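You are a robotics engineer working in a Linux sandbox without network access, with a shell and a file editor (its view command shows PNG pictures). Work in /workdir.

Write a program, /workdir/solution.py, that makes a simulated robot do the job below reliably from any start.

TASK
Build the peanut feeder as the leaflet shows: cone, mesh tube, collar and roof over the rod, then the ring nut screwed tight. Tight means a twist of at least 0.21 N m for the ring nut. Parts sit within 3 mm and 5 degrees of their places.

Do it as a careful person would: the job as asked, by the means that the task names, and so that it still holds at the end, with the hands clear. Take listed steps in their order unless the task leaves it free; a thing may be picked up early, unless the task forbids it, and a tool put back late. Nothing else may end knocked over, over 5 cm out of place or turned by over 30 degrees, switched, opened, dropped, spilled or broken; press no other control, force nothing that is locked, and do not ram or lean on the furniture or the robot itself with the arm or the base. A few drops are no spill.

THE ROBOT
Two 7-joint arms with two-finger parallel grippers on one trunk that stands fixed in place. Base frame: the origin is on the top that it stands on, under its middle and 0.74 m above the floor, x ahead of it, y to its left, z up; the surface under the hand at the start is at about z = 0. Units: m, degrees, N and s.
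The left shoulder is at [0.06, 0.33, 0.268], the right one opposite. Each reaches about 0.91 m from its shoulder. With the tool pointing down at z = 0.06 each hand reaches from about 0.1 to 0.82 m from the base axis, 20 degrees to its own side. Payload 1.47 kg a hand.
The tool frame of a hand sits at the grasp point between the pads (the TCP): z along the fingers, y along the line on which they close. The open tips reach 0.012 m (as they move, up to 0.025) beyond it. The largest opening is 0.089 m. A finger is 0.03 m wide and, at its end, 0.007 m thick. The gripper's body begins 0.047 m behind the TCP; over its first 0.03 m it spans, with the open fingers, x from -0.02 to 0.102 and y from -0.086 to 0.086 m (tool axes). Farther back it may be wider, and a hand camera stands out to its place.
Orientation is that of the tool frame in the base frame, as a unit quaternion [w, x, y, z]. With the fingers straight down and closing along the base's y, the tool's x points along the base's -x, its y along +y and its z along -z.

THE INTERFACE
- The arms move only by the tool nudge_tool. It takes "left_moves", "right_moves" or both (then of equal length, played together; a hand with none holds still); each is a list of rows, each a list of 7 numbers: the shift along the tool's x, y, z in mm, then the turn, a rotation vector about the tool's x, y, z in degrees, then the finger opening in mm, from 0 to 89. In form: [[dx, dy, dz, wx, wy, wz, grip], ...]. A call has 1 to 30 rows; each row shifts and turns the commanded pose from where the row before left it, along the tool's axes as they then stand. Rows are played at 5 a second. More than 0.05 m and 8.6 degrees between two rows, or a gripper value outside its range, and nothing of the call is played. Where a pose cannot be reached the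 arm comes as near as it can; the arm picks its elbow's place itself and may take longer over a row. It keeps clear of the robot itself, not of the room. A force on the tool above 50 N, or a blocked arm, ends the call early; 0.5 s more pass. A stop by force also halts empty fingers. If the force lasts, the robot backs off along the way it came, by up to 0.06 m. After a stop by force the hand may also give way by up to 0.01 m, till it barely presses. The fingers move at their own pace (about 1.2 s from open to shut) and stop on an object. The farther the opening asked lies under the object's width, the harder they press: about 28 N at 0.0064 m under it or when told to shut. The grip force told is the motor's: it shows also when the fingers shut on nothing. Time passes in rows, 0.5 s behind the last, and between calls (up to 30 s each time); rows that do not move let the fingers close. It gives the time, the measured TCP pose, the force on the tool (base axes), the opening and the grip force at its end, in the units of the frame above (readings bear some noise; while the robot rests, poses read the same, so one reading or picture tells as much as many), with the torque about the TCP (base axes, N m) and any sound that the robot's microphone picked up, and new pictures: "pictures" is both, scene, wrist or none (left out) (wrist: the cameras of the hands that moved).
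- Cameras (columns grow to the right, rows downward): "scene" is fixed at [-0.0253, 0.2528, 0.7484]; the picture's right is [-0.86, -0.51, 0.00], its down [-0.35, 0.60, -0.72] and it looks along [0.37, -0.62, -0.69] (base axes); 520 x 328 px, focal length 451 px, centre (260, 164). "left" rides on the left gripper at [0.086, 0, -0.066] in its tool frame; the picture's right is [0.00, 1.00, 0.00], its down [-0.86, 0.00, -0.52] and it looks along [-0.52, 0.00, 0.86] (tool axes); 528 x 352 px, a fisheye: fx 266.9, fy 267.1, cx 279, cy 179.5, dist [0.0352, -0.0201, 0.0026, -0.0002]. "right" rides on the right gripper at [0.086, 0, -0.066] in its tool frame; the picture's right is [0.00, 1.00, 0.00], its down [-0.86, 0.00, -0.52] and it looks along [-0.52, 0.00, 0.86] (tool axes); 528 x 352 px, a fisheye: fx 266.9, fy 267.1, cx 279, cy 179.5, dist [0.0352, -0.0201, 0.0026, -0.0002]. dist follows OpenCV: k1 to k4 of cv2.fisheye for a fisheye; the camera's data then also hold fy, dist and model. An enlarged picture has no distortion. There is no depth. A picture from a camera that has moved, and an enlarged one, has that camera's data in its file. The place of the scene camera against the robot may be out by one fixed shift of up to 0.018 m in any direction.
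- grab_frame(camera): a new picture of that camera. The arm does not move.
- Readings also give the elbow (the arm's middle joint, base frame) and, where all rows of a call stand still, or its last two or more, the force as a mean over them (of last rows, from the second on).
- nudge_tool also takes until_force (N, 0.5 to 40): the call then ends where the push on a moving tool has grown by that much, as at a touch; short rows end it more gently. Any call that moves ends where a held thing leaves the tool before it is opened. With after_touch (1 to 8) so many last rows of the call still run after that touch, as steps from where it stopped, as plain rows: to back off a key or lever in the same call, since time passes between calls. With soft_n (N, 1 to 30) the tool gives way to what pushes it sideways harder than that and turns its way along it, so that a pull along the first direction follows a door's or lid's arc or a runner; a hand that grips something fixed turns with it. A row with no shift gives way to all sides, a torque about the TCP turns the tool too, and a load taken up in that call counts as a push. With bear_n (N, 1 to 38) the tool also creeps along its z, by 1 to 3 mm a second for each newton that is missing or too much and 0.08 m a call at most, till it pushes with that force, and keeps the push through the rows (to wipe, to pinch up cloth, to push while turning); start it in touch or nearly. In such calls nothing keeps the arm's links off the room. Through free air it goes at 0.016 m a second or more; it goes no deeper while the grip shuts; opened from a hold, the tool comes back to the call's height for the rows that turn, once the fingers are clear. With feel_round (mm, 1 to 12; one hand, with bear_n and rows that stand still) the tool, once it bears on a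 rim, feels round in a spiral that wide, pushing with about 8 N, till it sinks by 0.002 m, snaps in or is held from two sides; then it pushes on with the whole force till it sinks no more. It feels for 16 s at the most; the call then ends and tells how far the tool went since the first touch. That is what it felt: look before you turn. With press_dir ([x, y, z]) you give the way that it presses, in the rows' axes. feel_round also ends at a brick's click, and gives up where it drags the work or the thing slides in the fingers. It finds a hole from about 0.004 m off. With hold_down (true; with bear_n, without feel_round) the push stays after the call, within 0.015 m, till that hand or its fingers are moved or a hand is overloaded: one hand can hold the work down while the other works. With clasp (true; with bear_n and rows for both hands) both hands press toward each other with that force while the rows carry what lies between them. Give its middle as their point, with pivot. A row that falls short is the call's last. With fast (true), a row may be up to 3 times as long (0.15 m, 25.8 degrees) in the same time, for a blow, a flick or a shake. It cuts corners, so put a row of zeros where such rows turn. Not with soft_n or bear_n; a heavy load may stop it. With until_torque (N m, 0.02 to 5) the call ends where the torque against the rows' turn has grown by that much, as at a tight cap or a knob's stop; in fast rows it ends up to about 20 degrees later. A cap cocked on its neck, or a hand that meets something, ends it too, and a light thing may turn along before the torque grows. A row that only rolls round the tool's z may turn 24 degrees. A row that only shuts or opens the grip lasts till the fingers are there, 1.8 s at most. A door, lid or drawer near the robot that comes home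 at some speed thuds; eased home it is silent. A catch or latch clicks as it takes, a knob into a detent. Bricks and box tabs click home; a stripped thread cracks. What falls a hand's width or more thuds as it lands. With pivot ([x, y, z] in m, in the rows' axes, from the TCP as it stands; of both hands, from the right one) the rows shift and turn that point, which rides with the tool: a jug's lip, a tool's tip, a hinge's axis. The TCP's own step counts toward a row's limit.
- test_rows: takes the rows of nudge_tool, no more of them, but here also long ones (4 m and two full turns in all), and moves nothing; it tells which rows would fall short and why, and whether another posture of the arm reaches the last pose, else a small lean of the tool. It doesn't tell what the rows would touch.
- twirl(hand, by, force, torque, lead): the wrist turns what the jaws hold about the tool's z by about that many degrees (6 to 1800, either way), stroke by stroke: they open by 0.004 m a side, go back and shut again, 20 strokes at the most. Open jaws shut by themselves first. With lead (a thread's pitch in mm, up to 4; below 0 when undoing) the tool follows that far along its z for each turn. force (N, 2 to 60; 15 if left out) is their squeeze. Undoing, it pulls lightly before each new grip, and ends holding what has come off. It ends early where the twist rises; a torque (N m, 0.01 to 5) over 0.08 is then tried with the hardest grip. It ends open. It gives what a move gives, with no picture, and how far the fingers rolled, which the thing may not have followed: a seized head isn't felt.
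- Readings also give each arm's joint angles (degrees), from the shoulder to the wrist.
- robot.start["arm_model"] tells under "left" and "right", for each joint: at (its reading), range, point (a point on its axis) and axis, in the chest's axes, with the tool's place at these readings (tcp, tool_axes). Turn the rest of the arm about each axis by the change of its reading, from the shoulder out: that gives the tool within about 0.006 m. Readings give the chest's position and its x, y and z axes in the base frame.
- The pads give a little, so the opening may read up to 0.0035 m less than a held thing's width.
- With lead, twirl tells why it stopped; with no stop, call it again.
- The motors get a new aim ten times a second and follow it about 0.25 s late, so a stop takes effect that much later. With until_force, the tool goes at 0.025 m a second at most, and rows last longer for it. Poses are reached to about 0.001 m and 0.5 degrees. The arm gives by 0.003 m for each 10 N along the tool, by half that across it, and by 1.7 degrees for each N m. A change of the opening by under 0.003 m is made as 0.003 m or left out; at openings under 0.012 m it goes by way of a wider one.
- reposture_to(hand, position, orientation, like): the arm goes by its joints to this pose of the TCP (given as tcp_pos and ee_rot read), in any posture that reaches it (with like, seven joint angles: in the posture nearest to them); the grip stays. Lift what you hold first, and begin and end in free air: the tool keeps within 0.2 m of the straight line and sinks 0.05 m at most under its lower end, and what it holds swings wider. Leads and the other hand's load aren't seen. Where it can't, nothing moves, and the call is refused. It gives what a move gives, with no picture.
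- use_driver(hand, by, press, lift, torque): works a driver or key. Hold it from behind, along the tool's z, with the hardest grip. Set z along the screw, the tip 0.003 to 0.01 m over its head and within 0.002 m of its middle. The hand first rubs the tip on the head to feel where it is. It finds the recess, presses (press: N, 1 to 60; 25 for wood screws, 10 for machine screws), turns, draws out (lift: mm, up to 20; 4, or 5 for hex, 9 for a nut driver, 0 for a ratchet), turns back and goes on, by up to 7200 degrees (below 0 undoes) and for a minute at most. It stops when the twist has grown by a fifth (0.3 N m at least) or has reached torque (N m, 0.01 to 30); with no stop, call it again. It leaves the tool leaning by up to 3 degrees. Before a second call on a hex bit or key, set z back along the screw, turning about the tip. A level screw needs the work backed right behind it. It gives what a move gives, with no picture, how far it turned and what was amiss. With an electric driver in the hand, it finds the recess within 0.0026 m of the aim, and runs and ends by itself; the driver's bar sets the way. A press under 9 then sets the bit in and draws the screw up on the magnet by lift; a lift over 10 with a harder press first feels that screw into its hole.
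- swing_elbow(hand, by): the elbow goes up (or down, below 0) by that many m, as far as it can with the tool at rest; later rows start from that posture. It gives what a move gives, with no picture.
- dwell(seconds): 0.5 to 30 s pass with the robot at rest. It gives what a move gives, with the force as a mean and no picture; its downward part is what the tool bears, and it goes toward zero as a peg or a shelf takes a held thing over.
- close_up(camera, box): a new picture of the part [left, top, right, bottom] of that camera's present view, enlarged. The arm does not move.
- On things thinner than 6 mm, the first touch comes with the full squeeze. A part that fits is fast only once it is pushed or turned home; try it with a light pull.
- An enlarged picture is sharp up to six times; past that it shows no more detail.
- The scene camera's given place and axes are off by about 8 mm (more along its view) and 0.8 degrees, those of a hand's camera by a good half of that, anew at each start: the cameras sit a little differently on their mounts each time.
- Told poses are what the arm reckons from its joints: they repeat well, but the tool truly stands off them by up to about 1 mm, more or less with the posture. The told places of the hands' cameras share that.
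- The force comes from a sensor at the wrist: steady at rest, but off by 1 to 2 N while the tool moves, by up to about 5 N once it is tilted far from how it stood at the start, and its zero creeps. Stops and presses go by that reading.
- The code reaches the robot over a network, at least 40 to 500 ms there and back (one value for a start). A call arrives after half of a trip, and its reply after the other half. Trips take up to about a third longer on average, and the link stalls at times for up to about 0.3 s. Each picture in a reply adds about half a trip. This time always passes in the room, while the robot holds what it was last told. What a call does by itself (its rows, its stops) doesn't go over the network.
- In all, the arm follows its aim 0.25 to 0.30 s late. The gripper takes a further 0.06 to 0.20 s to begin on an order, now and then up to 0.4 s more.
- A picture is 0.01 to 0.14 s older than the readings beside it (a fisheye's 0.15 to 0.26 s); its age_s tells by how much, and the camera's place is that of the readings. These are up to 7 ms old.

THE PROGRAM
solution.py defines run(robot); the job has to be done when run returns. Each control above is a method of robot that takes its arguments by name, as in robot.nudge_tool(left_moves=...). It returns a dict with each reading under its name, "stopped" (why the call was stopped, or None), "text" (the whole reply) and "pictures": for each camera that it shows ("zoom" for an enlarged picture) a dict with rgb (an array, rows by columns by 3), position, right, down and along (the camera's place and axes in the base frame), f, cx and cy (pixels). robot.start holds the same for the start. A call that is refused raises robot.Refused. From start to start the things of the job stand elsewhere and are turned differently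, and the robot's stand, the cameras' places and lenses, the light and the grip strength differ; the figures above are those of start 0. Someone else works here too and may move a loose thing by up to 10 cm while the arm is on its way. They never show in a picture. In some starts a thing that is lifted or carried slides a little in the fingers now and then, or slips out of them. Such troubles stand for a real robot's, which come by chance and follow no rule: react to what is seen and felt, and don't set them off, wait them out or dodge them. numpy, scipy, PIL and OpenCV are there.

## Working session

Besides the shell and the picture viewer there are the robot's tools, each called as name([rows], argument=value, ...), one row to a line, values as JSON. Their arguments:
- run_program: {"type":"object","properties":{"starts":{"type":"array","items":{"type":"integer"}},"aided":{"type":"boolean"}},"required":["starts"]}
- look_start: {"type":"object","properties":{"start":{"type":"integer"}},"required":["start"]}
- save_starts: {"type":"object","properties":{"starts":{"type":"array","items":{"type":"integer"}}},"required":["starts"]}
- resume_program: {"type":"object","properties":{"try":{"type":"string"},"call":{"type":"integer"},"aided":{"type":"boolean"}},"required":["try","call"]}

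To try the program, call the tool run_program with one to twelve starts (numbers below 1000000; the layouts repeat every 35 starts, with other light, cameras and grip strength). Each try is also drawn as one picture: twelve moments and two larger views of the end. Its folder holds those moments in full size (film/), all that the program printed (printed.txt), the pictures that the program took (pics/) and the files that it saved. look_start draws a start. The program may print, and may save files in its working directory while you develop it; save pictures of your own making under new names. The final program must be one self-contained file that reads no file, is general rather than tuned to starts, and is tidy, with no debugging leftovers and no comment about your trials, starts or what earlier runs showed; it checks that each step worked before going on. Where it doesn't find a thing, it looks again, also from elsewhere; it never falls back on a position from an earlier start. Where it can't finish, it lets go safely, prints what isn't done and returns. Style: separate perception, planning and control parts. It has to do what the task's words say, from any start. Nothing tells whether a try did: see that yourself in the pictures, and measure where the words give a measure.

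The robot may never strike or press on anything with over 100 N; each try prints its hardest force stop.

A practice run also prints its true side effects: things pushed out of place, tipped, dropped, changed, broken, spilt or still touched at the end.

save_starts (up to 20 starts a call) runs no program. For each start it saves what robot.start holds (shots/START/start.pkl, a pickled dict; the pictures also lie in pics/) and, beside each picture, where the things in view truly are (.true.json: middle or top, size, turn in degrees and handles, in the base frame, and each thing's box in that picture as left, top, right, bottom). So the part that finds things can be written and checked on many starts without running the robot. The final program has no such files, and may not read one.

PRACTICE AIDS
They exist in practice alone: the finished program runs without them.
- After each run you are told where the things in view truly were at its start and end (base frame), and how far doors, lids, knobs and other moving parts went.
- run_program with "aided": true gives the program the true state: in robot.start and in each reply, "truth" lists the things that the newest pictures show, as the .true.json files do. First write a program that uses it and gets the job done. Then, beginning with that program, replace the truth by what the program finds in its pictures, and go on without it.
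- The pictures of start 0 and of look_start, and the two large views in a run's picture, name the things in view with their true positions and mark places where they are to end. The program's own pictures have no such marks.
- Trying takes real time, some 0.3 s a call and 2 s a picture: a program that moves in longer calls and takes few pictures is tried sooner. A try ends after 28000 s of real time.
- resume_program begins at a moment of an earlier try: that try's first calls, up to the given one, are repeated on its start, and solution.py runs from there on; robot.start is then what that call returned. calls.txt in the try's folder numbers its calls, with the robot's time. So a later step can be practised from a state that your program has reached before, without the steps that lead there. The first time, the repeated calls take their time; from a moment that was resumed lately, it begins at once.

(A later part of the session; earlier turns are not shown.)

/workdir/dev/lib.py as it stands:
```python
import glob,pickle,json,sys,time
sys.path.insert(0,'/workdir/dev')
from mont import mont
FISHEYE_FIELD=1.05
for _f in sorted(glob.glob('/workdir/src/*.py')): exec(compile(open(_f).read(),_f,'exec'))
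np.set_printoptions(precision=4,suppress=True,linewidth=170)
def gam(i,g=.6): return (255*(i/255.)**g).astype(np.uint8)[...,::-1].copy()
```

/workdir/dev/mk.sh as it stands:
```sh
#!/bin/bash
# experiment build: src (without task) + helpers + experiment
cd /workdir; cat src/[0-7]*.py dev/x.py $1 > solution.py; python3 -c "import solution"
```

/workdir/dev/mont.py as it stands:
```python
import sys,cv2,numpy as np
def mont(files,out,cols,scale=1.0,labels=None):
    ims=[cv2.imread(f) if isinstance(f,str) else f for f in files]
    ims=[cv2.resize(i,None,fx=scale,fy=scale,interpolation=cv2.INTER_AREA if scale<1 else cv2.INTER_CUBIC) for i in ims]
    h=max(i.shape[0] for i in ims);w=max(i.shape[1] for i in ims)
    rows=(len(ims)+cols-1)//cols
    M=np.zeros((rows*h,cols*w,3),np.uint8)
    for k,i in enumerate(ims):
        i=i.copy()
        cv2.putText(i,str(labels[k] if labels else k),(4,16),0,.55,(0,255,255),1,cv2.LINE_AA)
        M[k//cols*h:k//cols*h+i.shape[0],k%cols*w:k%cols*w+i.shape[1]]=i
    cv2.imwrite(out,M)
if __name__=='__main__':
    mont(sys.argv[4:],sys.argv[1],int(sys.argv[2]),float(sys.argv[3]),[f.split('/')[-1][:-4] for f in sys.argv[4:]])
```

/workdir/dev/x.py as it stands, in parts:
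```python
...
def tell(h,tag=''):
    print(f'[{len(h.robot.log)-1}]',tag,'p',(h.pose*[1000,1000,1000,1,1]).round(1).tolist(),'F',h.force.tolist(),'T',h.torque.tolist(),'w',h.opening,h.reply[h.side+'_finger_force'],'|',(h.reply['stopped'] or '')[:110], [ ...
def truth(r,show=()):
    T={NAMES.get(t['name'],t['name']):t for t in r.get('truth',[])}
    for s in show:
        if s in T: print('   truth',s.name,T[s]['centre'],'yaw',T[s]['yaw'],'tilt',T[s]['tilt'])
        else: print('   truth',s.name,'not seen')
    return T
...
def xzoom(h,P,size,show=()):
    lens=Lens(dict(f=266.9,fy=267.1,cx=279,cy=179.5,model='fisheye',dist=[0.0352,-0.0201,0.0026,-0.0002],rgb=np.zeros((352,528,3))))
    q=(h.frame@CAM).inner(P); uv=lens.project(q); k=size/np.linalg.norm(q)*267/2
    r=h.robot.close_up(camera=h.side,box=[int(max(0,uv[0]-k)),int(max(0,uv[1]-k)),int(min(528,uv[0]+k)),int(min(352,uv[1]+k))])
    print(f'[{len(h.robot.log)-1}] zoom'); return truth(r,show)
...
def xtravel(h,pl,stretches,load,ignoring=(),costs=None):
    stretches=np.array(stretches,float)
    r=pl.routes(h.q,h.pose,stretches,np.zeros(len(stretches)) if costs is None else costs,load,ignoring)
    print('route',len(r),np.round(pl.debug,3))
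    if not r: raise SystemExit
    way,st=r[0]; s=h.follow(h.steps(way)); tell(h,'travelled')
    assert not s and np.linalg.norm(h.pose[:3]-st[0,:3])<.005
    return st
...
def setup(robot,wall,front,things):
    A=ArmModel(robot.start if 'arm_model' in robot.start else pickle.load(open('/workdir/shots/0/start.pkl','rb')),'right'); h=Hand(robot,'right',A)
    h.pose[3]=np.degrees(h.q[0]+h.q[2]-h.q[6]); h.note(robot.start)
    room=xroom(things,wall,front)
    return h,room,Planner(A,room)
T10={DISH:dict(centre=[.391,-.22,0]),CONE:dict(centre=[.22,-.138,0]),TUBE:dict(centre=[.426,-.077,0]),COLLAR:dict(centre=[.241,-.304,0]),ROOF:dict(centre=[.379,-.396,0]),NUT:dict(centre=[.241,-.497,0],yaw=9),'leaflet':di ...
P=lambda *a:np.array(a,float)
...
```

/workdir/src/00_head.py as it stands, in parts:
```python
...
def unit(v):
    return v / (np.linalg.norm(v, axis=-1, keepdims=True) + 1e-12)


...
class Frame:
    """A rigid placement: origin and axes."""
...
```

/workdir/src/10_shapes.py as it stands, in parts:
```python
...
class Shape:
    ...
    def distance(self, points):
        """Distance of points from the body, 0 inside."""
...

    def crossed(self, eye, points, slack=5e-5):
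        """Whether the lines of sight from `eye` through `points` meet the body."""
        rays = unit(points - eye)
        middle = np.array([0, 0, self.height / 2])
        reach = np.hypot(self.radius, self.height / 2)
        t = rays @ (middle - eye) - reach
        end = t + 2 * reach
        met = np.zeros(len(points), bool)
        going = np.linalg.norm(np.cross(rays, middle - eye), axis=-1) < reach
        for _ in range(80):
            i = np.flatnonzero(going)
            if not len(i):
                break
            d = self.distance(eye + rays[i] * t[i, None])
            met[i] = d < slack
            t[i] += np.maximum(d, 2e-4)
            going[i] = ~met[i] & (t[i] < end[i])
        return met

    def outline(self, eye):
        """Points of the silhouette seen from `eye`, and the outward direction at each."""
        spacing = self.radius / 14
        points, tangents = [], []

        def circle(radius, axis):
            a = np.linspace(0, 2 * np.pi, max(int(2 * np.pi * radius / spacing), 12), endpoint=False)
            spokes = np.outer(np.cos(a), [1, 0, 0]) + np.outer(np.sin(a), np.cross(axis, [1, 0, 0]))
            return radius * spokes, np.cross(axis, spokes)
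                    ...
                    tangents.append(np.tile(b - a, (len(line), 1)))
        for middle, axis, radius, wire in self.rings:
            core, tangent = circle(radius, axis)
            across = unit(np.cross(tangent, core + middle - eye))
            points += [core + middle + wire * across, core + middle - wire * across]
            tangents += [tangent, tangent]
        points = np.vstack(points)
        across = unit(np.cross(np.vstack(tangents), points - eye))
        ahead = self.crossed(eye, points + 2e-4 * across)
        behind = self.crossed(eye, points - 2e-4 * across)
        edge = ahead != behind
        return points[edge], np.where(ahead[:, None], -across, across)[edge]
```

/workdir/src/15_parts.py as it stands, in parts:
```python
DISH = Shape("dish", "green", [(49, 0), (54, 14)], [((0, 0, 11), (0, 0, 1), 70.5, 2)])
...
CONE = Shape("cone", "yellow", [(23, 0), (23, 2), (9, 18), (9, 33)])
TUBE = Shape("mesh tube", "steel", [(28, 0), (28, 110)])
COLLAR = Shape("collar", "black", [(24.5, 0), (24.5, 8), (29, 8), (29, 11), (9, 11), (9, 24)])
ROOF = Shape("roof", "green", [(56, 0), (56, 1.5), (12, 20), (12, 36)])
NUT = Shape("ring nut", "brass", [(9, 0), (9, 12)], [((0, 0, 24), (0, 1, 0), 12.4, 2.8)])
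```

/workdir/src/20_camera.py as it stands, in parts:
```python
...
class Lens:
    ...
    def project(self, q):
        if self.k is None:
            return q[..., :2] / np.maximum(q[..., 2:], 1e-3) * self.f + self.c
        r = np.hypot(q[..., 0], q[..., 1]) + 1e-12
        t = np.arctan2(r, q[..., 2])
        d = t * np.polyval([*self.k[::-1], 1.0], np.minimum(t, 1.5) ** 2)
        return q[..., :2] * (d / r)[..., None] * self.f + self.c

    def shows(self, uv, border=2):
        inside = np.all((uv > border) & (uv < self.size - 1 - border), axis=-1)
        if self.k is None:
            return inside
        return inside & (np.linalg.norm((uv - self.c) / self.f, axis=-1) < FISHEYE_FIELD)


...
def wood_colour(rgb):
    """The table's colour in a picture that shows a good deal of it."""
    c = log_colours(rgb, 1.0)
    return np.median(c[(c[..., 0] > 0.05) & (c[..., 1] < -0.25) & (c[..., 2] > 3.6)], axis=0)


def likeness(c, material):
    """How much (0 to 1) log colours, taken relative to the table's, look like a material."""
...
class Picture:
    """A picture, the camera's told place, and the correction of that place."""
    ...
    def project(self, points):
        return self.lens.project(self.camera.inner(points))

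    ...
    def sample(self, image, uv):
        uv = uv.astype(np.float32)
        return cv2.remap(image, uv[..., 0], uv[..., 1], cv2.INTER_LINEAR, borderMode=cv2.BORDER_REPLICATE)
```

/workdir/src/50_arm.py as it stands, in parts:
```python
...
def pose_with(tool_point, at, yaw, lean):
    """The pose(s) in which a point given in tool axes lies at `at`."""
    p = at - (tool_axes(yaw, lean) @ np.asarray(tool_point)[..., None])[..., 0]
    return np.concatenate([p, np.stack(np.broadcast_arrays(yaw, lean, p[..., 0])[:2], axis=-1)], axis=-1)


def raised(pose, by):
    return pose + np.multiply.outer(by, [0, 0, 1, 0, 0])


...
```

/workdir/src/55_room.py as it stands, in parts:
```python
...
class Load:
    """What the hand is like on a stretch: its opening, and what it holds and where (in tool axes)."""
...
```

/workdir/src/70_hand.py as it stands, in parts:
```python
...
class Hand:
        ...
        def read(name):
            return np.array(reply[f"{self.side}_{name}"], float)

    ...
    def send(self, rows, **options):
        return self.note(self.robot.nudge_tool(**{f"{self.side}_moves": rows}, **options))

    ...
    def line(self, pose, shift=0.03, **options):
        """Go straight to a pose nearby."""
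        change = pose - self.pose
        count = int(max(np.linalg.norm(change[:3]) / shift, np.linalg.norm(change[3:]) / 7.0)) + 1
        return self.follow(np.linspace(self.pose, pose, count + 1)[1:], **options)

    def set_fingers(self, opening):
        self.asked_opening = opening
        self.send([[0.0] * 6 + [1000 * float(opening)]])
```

resume_program(try="011_start10", call=116, aided=true)

```text
start 10: the program ran to its end; ended at 231 s after 15 calls; force stops 0; side effects: pf nut is still touched; picture: runs/012_start10/film.png
truly, at the start (base frame, m): feeder dish middle [0.391, -0.22, 0.079], turned -4.0 degrees; feeder cone middle [0.22, -0.138, 0.017], turned 144.0 degrees; mesh tube middle [0.426, -0.077, 0.055], turned 4.0 degrees; tube collar middle [0.241, -0.304, 0.012], turned 40.0 degrees; feeder roof middle [0.379, -0.396, 0.018], turned 88.0 degrees; ring nut middle [0.241, -0.497, 0.007], turned 9.0 degrees; peanut feeder leaflet middle [0.625, -0.251, 0.133], turned -91.0 degrees
truly, at the end (base frame, m): feeder dish middle [0.392, -0.221, 0.079], turned -4.0 degrees; feeder cone middle [0.392, -0.22, 0.021], turned 131.0 degrees; mesh tube middle [0.391, -0.22, 0.059], turned 19.0 degrees; tube collar middle [0.391, -0.221, 0.118], turned -2.0 degrees; feeder roof middle [0.391, -0.221, 0.132], turned 73.0 degrees; peanut feeder leaflet middle [0.625, -0.251, 0.133], turned -91.0 degrees; bending pin middle [0.315, 0.458, 0.028], turned -90.0 degrees; brass roller middle [0.385, 0.486, 0.028], turned -90.0 degrees; bending pin middle [0.315, 0.508, 0.028], turned -90.0 degrees; brass roller middle [0.45, 0.486, 0.028], turned -90.0 degrees; bending jig leaflet middle [0.639, 0.35, 0.133], turned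 -90.0 degrees; wire guide middle [0.36, 0.605, 0.025], turned -90.0 degrees; stop block middle [0.3, 0.605, 0.025], turned -90.0 degrees; bow former middle [0.435, 0.61, 0.028], turned -90.0 degrees
[ 0.2411 -0.501   0.006 ]
route 6 [0.028 0.028]
[2] travelled p [240.0, -499.4, 205.5, 99.3, -8.0] F [0.4, 0.1, 0.3] T [-0.02, 0.07, 0.0] w 0.042 0.0 |  []
[4] touch p [240.9, -498.7, 26.1, 98.8, -7.8] F [0.1, -0.3, 1.0] T [-0.03, 0.07, 0.0] w 0.0424 0.1 | stopped in row 9 (right hand): the force on the tool changed by as much as was asked; the commanded pose now l []
[ 0.2408 -0.4988  0.026  99.     -8.    ]
[5]  p [240.9, -498.4, 26.9, 98.9, -7.7] F [0.3, 0.3, 0.4] T [-0.05, 0.06, 0.01] w 0.042 0.1 |  []
[6] shut p [240.9, -498.6, 26.9, 98.9, -7.7] F [0.3, 0.0, 0.6] T [-0.02, 0.09, 0.01] w 0.03 25.7 |  []
[8] zoom
   truth ring nut [0.241, -0.498, 0.037] yaw 8.0 tilt 104
[-0.0299 -0.0332 -0.0483 -0.0341  0.0263  0.069   0.097   0.0667 -0.0018 -0.0505 -0.0489 -0.0658 -0.0658 -0.0658 -0.0446 -0.0305  0.03    0.0888  0.1255  0.1437  0.1299
  0.0876  0.0454  0.0041]
route 88 [0.03  0.115]
[10] travelled p [387.6, -202.6, 297.0, 104.9, 95.8] F [0.8, 1.5, -0.8] T [-0.2, -0.1, -0.21] w 0.03 25.6 |  []
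[12]  p [386.6, -202.2, 186.2, 105.3, 96.2] F [0.8, 1.3, -0.7] T [-0.18, -0.11, -0.19] w 0.03 26.0 |  []
[13] zoom
   truth ring nut [0.392, -0.222, 0.19] yaw 16.0 tilt 1
   truth roof [0.392, -0.221, 0.132] yaw 73.0 tilt 0
   truth dish [0.392, -0.221, 0.079] yaw -4.0 tilt 0
[14] on 153.71386637229614 p [386.9, -201.5, 170.2, 104.9, 96.3] F [2.5, 2.1, -0.2] T [-0.21, -0.15, -0.18] w 0.03 25.8 | stopped in row 19 (right hand): the force on the tool changed by as much as was asked; the commanded pose now  []
[15] zoom
   truth ring nut [0.392, -0.221, 0.174] yaw 15.0 tilt 0
   truth roof [0.391, -0.221, 0.132] yaw 73.0 tilt 0
   truth dish [0.392, -0.221, 0.079] yaw -4.0 tilt 0
```

```bash
cd /workdir && tail -1 runs/012_start10/calls.txt; cat > dev/e9.py <<'E'
def main(robot):
    h,room,pl=setup(robot,-.66,.72,T10); h.asked_opening=0
    h.pose[3]=105
    for s in (CONE,TUBE,COLLAR,ROOF,NUT): room.places.pop(s)
    dish=room.places[DISH].p; dish[:2]=.3918,-.2208
    room.places[ROOF]=Frame(dish+[0,0,.114])
    h.set_fingers(.045); tell(h); xzoom(h,dish+[0,0,.17],.08,[NUT,ROOF,DISH])
    h.line(raised(h.pose,.04)); T=xzoom(h,dish+[0,0,.17],.08,[NUT,ROOF,DISH]); h.line(raised(h.pose,.06))
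    room.places[NUT]=Frame(dish+[0,0,.154])
    yaw=T[NUT]['yaw']
    g=pose_with([0,0,.0245],dish+[0,0,.168],P(yaw,yaw+180),0)
    h.asked_opening=.04
    st=xtravel(h,pl,np.stack([raised(g,.08),g],1),Load(.04),[NUT,DISH,ROOF])
    xzoom(h,dish+[0,0,.16],.14,[NUT,ROOF,DISH])
    h.line(st[1]); h.line(st[1]); tell(h); print(np.degrees(h.q))
    h.set_fingers(0); tell(h,'shut'); xzoom(h,dish+[0,0,.16],.14,[NUT,ROOF,DISH])
E
dev/mk.sh dev/e9.py
```

```text
131 231.0 s close_up
```

resume_program(try="012_start10", call=131, aided=true)

```text
start 10: the program ran to its end; ended at 246 s after 11 calls; force stops 0; side effects: pf nut is still touched; picture: runs/013_start10/film.png
truly, at the start (base frame, m): feeder dish middle [0.391, -0.22, 0.079], turned -4.0 degrees; feeder cone middle [0.22, -0.138, 0.017], turned 144.0 degrees; mesh tube middle [0.426, -0.077, 0.055], turned 4.0 degrees; tube collar middle [0.241, -0.304, 0.012], turned 40.0 degrees; feeder roof middle [0.379, -0.396, 0.018], turned 88.0 degrees; ring nut middle [0.241, -0.497, 0.007], turned 9.0 degrees; peanut feeder leaflet middle [0.625, -0.251, 0.133], turned -91.0 degrees
truly, at the end (base frame, m): feeder dish middle [0.392, -0.221, 0.079], turned -4.0 degrees; feeder cone middle [0.392, -0.221, 0.021], turned 131.0 degrees; mesh tube middle [0.391, -0.22, 0.059], turned 19.0 degrees; feeder roof middle [0.392, -0.221, 0.132], turned 73.0 degrees; ring nut middle [0.392, -0.221, 0.174], turned 15.0 degrees; peanut feeder leaflet middle [0.625, -0.251, 0.133], turned -91.0 degrees; bending pin middle [0.315, 0.458, 0.028], turned -90.0 degrees; brass roller middle [0.385, 0.486, 0.028], turned -90.0 degrees; bending pin middle [0.315, 0.508, 0.028], turned -90.0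 degrees; brass roller middle [0.45, 0.486, 0.028], turned -90.0 degrees; bending jig leaflet middle [0.639, 0.35, 0.133], turned -90.0 degrees; wire guide middle [0.36, 0.605, 0.025], turned -90.0 degrees; stop block middle [0.3, 0.605, 0.025], turned -90.0 degrees; bow former middle [0.435, 0.61, 0.028], turned -90.0 degrees
[1]  p [387.2, -202.5, 170.2, 104.9, 96.2] F [0.7, 1.4, -0.6] T [-0.22, -0.1, -0.17] w 0.0448 0.0 |  []
[2] zoom
   truth ring nut [0.392, -0.22, 0.174] yaw 15.0 tilt 0
   truth roof [0.392, -0.221, 0.132] yaw 73.0 tilt 0
   truth dish [0.392, -0.22, 0.079] yaw -4.0 tilt 0
[4] zoom
   truth ring nut [0.392, -0.22, 0.174] yaw 15.0 tilt 0
   truth roof [0.392, -0.221, 0.132] yaw 73.0 tilt 0
   truth dish [0.392, -0.22, 0.079] yaw -4.0 tilt 0
route 65 [0.044 0.103]
[6] travelled p [392.6, -221.3, 272.3, 14.9, -0.1] F [0.1, 0.2, 0.3] T [-0.03, 0.02, 0.01] w 0.0395 0.1 |  []
[7] zoom
   truth ring nut [0.392, -0.22, 0.174] yaw 15.0 tilt 0
   truth roof [0.392, -0.221, 0.132] yaw 73.0 tilt 0
   truth dish [0.392, -0.22, 0.079] yaw -4.0 tilt 0
[9]  p [391.1, -220.3, 192.2, 15.1, -0.1] F [0.2, 0.1, 0.5] T [-0.02, 0.04, 0.0] w 0.0395 0.1 |  []
[ -6.  -23.   22.9 144.   10.4  57.8  -5.4]
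[10] shut p [391.4, -221.0, 192.1, 15.1, -0.1] F [-0.4, 1.1, 0.5] T [0.0, 0.0, -0.01] w 0.0055 25.1 |  []
[11] zoom
   truth ring nut [0.392, -0.221, 0.174] yaw 15.0 tilt 0
   truth roof [0.392, -0.221, 0.132] yaw 73.0 tilt 0
   truth dish [0.392, -0.221, 0.079] yaw -4.0 tilt 0
```

```bash
cd /workdir && tail -1 runs/013_start10/calls.txt; cat > dev/e10.py <<'E'
def main(robot):
    h,room,pl=setup(robot,-.66,.72,T10); h.asked_opening=0
    dish=P(.3918,-.2208,0)
    def spin(a,step=20,lead=0,**kw):
        n=int(abs(a)/step+.99); return h.send([[0,0,lead*a/360/n,0,0,a/n,1000*h.asked_opening]]*n,**kw)
    def peek(): 
        T=truth(robot.grab_frame(camera='scene')); print('   ',[(s.name,T[s]['centre'][2],T[s]['yaw']) for s in (NUT,ROOF,DISH) if s in T])
    spin(90,15,1,until_torque=.15); tell(h); peek()
    for i in range(11):
        h.set_fingers(.04); spin(-180,23); h.set_fingers(0); 
        s=spin(180,15,1,until_torque=.15); tell(h); peek()
        if s: break
E
dev/mk.sh dev/e10.py
```

```text
142 245.4 s close_up
```

resume_program(try="013_start10", call=142, aided=true)

```text
start 10: the program ran to its end; ended at 360 s after 57 calls; force stops 0; side effects: pf nut is still touched; picture: runs/014_start10/film.png
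truly, at the start (base frame, m): feeder dish middle [0.391, -0.22, 0.079], turned -4.0 degrees; feeder cone middle [0.22, -0.138, 0.017], turned 144.0 degrees; mesh tube middle [0.426, -0.077, 0.055], turned 4.0 degrees; tube collar middle [0.241, -0.304, 0.012], turned 40.0 degrees; feeder roof middle [0.379, -0.396, 0.018], turned 88.0 degrees; ring nut middle [0.241, -0.497, 0.007], turned 9.0 degrees; peanut feeder leaflet middle [0.625, -0.251, 0.133], turned -91.0 degrees
truly, at the end (base frame, m): feeder dish middle [0.391, -0.22, 0.079], turned 108.0 degrees; feeder cone middle [0.391, -0.22, 0.021], turned -118.0 degrees; mesh tube middle [0.391, -0.221, 0.059], turned 132.0 degrees; feeder roof middle [0.392, -0.22, 0.132], turned -176.0 degrees; ring nut middle [0.391, -0.22, 0.17], turned 105.0 degrees; peanut feeder leaflet middle [0.625, -0.251, 0.133], turned -91.0 degrees; bending pin middle [0.315, 0.458, 0.028], turned -90.0 degrees; brass roller middle [0.385, 0.486, 0.028], turned -90.0 degrees; bending pin middle [0.315, 0.508, 0.028], turned -90.0 degrees; brass roller middle [0.45, 0.486, 0.028], turned -90.0 degrees; bending jig leaflet middle [0.639, 0.35, 0.133], turned -90.0 degrees; wire guide middle [0.36, 0.605, 0.025], turned -90.0 degrees; stop block middle [0.3, 0.605, 0.025], turned -90.0 degrees; bow former middle [0.435, 0.61, 0.028], turned -90.0 degrees
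[1]  p [391.9, -220.9, 191.9, -74.9, -0.1] F [-0.3, -0.3, 0.2] T [0.0, 0.03, -0.01] w 0.0055 25.6 |  []
    [('ring nut', 0.174, -75.0), ('roof', 0.132, 70.0), ('dish', 0.079, -7.0)]
[6]  p [392.4, -220.3, 192.2, -75.1, 0.2] F [0.3, 1.1, 0.5] T [0.01, 0.03, -0.02] w 0.0055 25.0 |  []
    [('ring nut', 0.173, 105.0), ('roof', 0.132, 56.0), ('dish', 0.079, -20.0)]
[11]  p [391.6, -221.2, 192.1, -75.0, -0.0] F [-0.6, -0.9, 0.6] T [0.01, 0.03, 0.02] w 0.0055 25.3 |  []
    [('ring nut', 0.173, -75.0), ('roof', 0.132, 46.0), ('dish', 0.079, -31.0)]
[16]  p [391.7, -220.1, 191.9, -74.8, -0.0] F [0.1, 0.3, -1.4] T [-0.03, 0.02, 0.0] w 0.0055 25.4 |  []
    [('ring nut', 0.172, 105.0), ('roof', 0.132, 13.0), ('dish', 0.079, -64.0)]
[21]  p [391.1, -220.5, 192.1, -74.9, -0.0] F [-1.5, -1.2, 2.0] T [0.03, 0.04, 0.03] w 0.0055 25.5 |  []
    [('ring nut', 0.172, -75.0), ('roof', 0.132, -5.0), ('dish', 0.079, -82.0)]
[26]  p [391.8, -220.8, 191.9, -434.9, 0.0] F [0.3, 0.0, 0.2] T [0.09, 0.08, 0.0] w 0.0055 25.0 |  []
    [('ring nut', 0.172, 105.0), ('roof', 0.132, -47.0), ('dish', 0.079, -123.0)]
[31]  p [391.8, -220.8, 192.0, -435.1, -0.1] F [-0.7, -0.6, 0.3] T [-0.03, 0.09, -0.01] w 0.0055 25.1 |  []
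    [('ring nut', 0.171, -75.0), ('roof', 0.132, -55.0), ('dish', 0.079, -131.0)]
[36]  p [391.9, -220.8, 191.7, -435.1, 0.2] F [-0.6, 0.0, 0.4] T [-0.01, 0.1, -0.02] w 0.0055 25.2 |  []
    [('ring nut', 0.171, 105.0), ('roof', 0.132, -81.0), ('dish', 0.079, -156.0)]
[41]  p [391.8, -220.6, 192.0, -794.8, 0.1] F [1.3, -0.1, 0.1] T [0.07, 0.05, -0.01] w 0.0055 25.2 |  []
    [('ring nut', 0.17, -75.0), ('roof', 0.132, -89.0), ('dish', 0.079, -164.0)]
[46]  p [392.2, -220.4, 192.4, -795.1, -0.2] F [0.6, 1.2, 0.7] T [0.0, 0.07, 0.01] w 0.0055 24.9 |  []
    [('ring nut', 0.17, 105.0), ('roof', 0.132, 175.0), ('dish', 0.079, 100.0)]
[51]  p [391.2, -220.7, 191.8, -1154.9, -0.2] F [0.3, 0.0, -2.0] T [0.0, 0.06, 0.0] w 0.0055 25.4 |  []
    [('ring nut', 0.17, -75.0), ('roof', 0.132, 0.0), ('dish', 0.079, -75.0)]
[56]  p [391.7, -221.0, 192.0, -1155.1, -0.0] F [0.4, -0.9, 0.7] T [-0.06, 0.09, -0.02] w 0.0055 25.8 |  []
    [('ring nut', 0.17, 105.0), ('roof', 0.132, -176.0), ('dish', 0.079, 108.0)]
```

```bash
cd /workdir && tail -1 runs/014_start10/calls.txt; cat > dev/e11.py <<'E'
def main(robot):
    h,room,pl=setup(robot,-.66,.72,T10); h.asked_opening=0
    def spin(a,step=20,lead=0,**kw):
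        n=int(abs(a)/step+.99); return h.send([[0,0,lead*a/360/n,0,0,a/n,1000*h.asked_opening]]*n,**kw)
    def peek(): 
        T=truth(robot.grab_frame(camera='scene')); print('   ',[(s.name,T[s]['centre'][2],T[s]['yaw']) for s in (NUT,ROOF,DISH) if s in T])
    h.set_fingers(.04); spin(-180,23); h.line(raised(h.pose,-.004)); h.set_fingers(0); tell(h); peek()
    for F in (10,20,30,36):
        h.send([[0]*7]*5,bear_n=F); tell(h,f'bear {F}')
        for k in range(3):
            s=spin(15,3,bear_n=F,until_torque=.3); tell(h); 
            if k==2 or s: peek()
            if s: print(h.reply['text'].split('\n')[-3:]); return
    print(h.reply['text'].split('\n')[-3:])
E
dev/mk.sh dev/e11.py
```

```text
199 359.7 s grab_frame
```

resume_program(try="014_start10", call=199, aided=true)

```text
start 10: the program ran to its end; ended at 387 s after 18 calls; force stops 0; side effects: pf nut is still touched; picture: runs/015_start10/film.png
truly, at the start (base frame, m): feeder dish middle [0.391, -0.22, 0.079], turned -4.0 degrees; feeder cone middle [0.22, -0.138, 0.017], turned 144.0 degrees; mesh tube middle [0.426, -0.077, 0.055], turned 4.0 degrees; tube collar middle [0.241, -0.304, 0.012], turned 40.0 degrees; feeder roof middle [0.379, -0.396, 0.018], turned 88.0 degrees; ring nut middle [0.241, -0.497, 0.007], turned 9.0 degrees; peanut feeder leaflet middle [0.625, -0.251, 0.133], turned -91.0 degrees
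truly, at the end (base frame, m): feeder dish middle [0.398, -0.218, 0.079], turned 26.0 degrees; feeder cone middle [0.398, -0.218, 0.021], turned 159.0 degrees; mesh tube middle [0.397, -0.219, 0.059], turned 49.0 degrees; feeder roof middle [0.397, -0.219, 0.132], turned 100.0 degrees; ring nut middle [0.398, -0.218, 0.17], turned 12.0 degrees; peanut feeder leaflet middle [0.625, -0.251, 0.133], turned -91.0 degrees; bending pin middle [0.315, 0.458, 0.028], turned -90.0 degrees; brass roller middle [0.385, 0.486, 0.028], turned -90.0 degrees; bending pin middle [0.315, 0.508, 0.028], turned -90.0 degrees; brass roller middle [0.45, 0.486, 0.028], turned -90.0 degrees; bending jig leaflet middle [0.639, 0.35, 0.133], turned -90.0 degrees; wire guide middle [0.36, 0.605, 0.025], turned -90.0 degrees; stop block middle [0.3, 0.605, 0.025], turned -90.0 degrees; bow former middle [0.435, 0.61, 0.028], turned -90.0 degrees
[4]  p [392.0, -221.3, 188.4, -255.0, 0.2] F [1.3, 0.7, 0.3] T [-0.01, 0.07, 0.0] w 0.0055 25.6 |  []
    [('ring nut', 0.17, 105.0), ('roof', 0.132, -176.0), ('dish', 0.079, 109.0)]
[6] bear 10 p [392.4, -220.9, 188.5, -255.0, 0.1] F [-3.3, -0.8, 8.7] T [-0.06, 0.14, -0.01] w 0.0055 25.5 |  []
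[7]  p [394.0, -220.3, 188.3, -269.5, 0.2] F [1.2, -1.3, 8.4] T [0.05, 0.11, 0.13] w 0.0055 25.1 |  []
[8]  p [394.0, -219.8, 188.2, -284.8, -0.1] F [0.0, -0.7, 11.5] T [-0.03, 0.18, 0.23] w 0.0055 24.8 |  []
[9]  p [393.3, -219.9, 187.9, -299.3, -0.1] F [0.3, 0.6, 10.0] T [-0.08, 0.18, 0.2] w 0.0055 24.8 |  []
    [('ring nut', 0.17, 61.0), ('roof', 0.132, 143.0), ('dish', 0.079, 68.0)]
[11] bear 20 p [393.5, -219.7, 187.8, -299.7, -0.3] F [-5.3, -1.3, 20.3] T [0.08, 0.18, 0.13] w 0.0055 24.9 |  []
[12]  p [396.0, -219.4, 187.5, -314.1, -0.6] F [0.6, 0.5, 19.1] T [0.1, 0.1, 0.36] w 0.0061 24.4 |  []
[13]  p [395.7, -219.5, 187.1, -329.2, -1.0] F [0.9, -0.8, 19.1] T [0.01, 0.11, 0.34] w 0.0061 25.2 |  []
[14]  p [396.0, -219.1, 187.0, -344.3, -0.8] F [-0.1, -0.2, 19.6] T [0.07, 0.12, 0.37] w 0.0061 25.2 |  []
    [('ring nut', 0.17, 17.0), ('roof', 0.132, 103.0), ('dish', 0.079, 28.0)]
[16] bear 30 p [396.2, -219.0, 187.0, -344.5, -0.8] F [-4.7, 0.1, 29.9] T [0.0, 0.3, 0.26] w 0.0055 25.2 |  []
[17]  p [396.8, -218.6, 187.0, -348.4, -0.7] F [-1.9, -0.1, 3.4] T [0.01, 0.17, 0.03] w 0.0055 25.1 | stopped in row 3 (right hand): the torque grew by the amount asked; the commanded pose is now the measured one []
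    [('ring nut', 0.17, 12.0), ('roof', 0.132, 100.0), ('dish', 0.079, 26.0)]
['chest position: [-0.0, -0.0002, 0.2679]', 'chest axes: [[1.0, 0.0, 0.0], [0.0, 1.0, 0.0], [0.0, 0.0, 1.0]]', 'stopped in row 3 (right hand): the torque grew by the amount asked; the commanded pose is now the measured one']
```

```bash
cd /workdir && python3 - <<'E'
p='src/10_shapes.py'; s=open(p).read()
a=s.index('    def crossed(self'); b=s.index('    def outline(self')
s=s[:a]+'''    def hides(self, eye, points, beyond=-0.002):
        """Whether the lines of sight from `eye` to `points`, made longer by `beyond`, meet the body."""
        rays = unit(points - eye)
        middle = np.array([0, 0, self.height / 2])
        reach = np.hypot(self.radius, self.height / 2)
        t = rays @ (middle - eye) - reach
        end = np.minimum(t + 2 * reach, np.linalg.norm(points - eye, axis=-1) + beyond)
        met = np.zeros(len(points), bool)
        going = (np.linalg.norm(np.cross(rays, middle - eye), axis=-1) < reach) & (t < end)
        for _ in range(80):
            i = np.flatnonzero(going)
            if not len(i):
                break
            d = self.distance(eye + rays[i] * t[i, None])
            met[i] = d < 5e-5
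            t[i] += np.maximum(d, 2e-4)
            going[i] = ~met[i] & (t[i] < end[i])
        return met

'''+s[b:]
s=s.replace("self.crossed(eye, points + 2e-4 * across)","self.hides(eye, points + 2e-4 * across, beyond=1.0)").replace("self.crossed(eye, points - 2e-4 * across)","self.hides(eye, points - 2e-4 * across, beyond=1.0)")
open(p,'w').write(s)
E
cat > dev/t_wall.py <<'E'
exec(open('/workdir/dev/lib.py').read())
X,Y=np.arange(-.05,.85,.005),np.arange(-1.05,.45,.005)
G=np.stack(np.broadcast_arrays(X[:,None],Y[None],0),-1)
ims=[]
for s in range(35):
    d=pickle.load(open(f'shots/{s}/start.pkl','rb')); data=d['pictures']['right']
    pic=Picture(data,Frame(np.zeros(3)),wood_colour(data['rgb']))
    uv=pic.project(G); seen=pic.lens.shows(uv); w=likeness(pic.sample(pic.colours,uv),'wood')*seen
    rows=(X>0)&(X<.55)
    f=w[rows].sum(0)*.005; n=seen[rows].sum(0)*.005
    k=np.r_[-np.ones(6),np.ones(6)]/6
    step=np.correlate(f,k,'same')*(1-np.correlate(f/(n+1e-3),np.r_[np.ones(6),np.zeros(6)]/6,'same'))**2*(Y<-.4)*(Y>-1)
    j=step.argmax(); print(s,round(Y[j]-.0025,3),round(step[j],2),round(np.sort(step[np.abs(Y-Y[j])>.04])[-1],2),np.round(wood_colour(data['rgb']),2),d['right_tcp_pos'])
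    im=pic.sample(pic.rgb,uv)*seen[...,None]; im=gam(im.astype(np.uint8)); im[:,j]=(0,0,255); ims.append(im[::-1,::-1][:,70:].copy())
mont(ims,'dev/a.png',7,1)
E
rm -f dev/a.png; python3 dev/t_wall.py
```

```text
0 -0.648 0.26 0.01 [ 0.16 -0.44  4.81] [0.4378, -0.4682, 0.2877]
1 -0.643 0.27 0.01 [ 0.19 -0.47  4.54] [0.4133, -0.489, 0.3153]
2 -0.698 0.49 0.02 [ 0.15 -0.38  4.83] [0.1528, -0.6087, 0.3274]
3 -0.643 0.36 0.0 [ 0.18 -0.41  4.7 ] [0.3479, -0.4516, 0.3516]
4 -0.753 0.54 0.03 [ 0.17 -0.44  4.64] [0.0663, -0.6237, 0.261]
5 -0.748 0.55 0.02 [ 0.15 -0.4   4.65] [0.0661, -0.6236, 0.3523]
6 -0.588 0.36 0.01 [ 0.15 -0.4   4.65] [0.2665, -0.3785, 0.2496]
7 -0.743 0.52 0.01 [ 0.14 -0.42  4.72] [0.0666, -0.624, 0.3522]
8 -0.753 0.53 0.01 [ 0.1  -0.36  4.66] [0.1526, -0.6086, 0.3517]
9 -0.543 0.29 0.0 [ 0.14 -0.36  4.52] [0.402, -0.423, 0.3526]
10 -0.643 0.28 0.0 [ 0.14 -0.42  4.84] [0.4, -0.501, 0.2917]
11 -0.548 0.32 0.01 [ 0.15 -0.4   4.66] [0.3495, -0.4306, 0.3523]
12 -0.543 0.35 0.0 [ 0.16 -0.42  4.72] [0.3386, -0.4345, 0.3241]
13 -0.693 0.52 0.03 [ 0.2  -0.48  4.58] [0.1527, -0.6089, 0.283]
14 -0.638 0.25 0.01 [ 0.18 -0.44  4.68] [0.3881, -0.413, 0.2979]
15 -0.788 0.41 0.02 [ 0.18 -0.46  4.48] [0.0661, -0.6236, 0.2755]
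16 -0.648 0.34 0.01 [ 0.16 -0.41  4.8 ] [0.3463, -0.5022, 0.2983]
17 -0.648 0.33 0.01 [ 0.18 -0.43  4.57] [0.3629, -0.4634, 0.3184]
18 -0.698 0.49 0.02 [ 0.2  -0.49  4.62] [0.1529, -0.6081, 0.3097]
19 -0.643 0.25 0.01 [ 0.15 -0.39  4.69] [0.4138, -0.4894, 0.267]
20 -0.798 0.54 0.03 [ 0.18 -0.45  4.5 ] [0.0666, -0.6238, 0.3038]
21 -0.548 0.39 0.0 [ 0.18 -0.48  4.66] [0.2936, -0.4428, 0.2856]
22 -0.498 0.35 0.03 [ 0.17 -0.44  4.6 ] [0.2788, -0.3698, 0.2623]
23 -0.648 0.31 0.01 [ 0.14 -0.43  4.92] [0.3794, -0.5163, 0.2953]
24 -0.543 0.36 0.0 [ 0.15 -0.44  4.73] [0.3204, -0.4306, 0.2794]
25 -0.648 0.28 0.0 [ 0.11 -0.35  4.73] [0.3872, -0.4181, 0.3137]
26 -0.693 0.33 0.01 [ 0.18 -0.43  4.64] [0.3441, -0.4263, 0.3525]
27 -0.843 0.55 0.03 [ 0.15 -0.45  4.63] [0.068, -0.7299, 0.3003]
28 -0.743 0.5 0.04 [ 0.18 -0.44  4.69] [0.066, -0.6236, 0.323]
29 -0.543 0.23 0.0 [ 0.19 -0.48  4.47] [0.4587, -0.4062, 0.3122]
30 -0.693 0.48 0.01 [ 0.25 -0.55  4.55] [0.1527, -0.6087, 0.3517]
31 -0.743 0.5 0.05 [ 0.17 -0.42  4.68] [0.0662, -0.6238, 0.3013]
32 -0.758 0.52 0.04 [ 0.18 -0.48  4.6 ] [0.066, -0.6237, 0.2944]
33 -0.643 0.36 0.01 [ 0.14 -0.41  4.67] [0.2934, -0.4386, 0.3123]
34 -0.648 0.34 0.01 [ 0.16 -0.41  4.84] [0.3615, -0.3929, 0.3204]
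```

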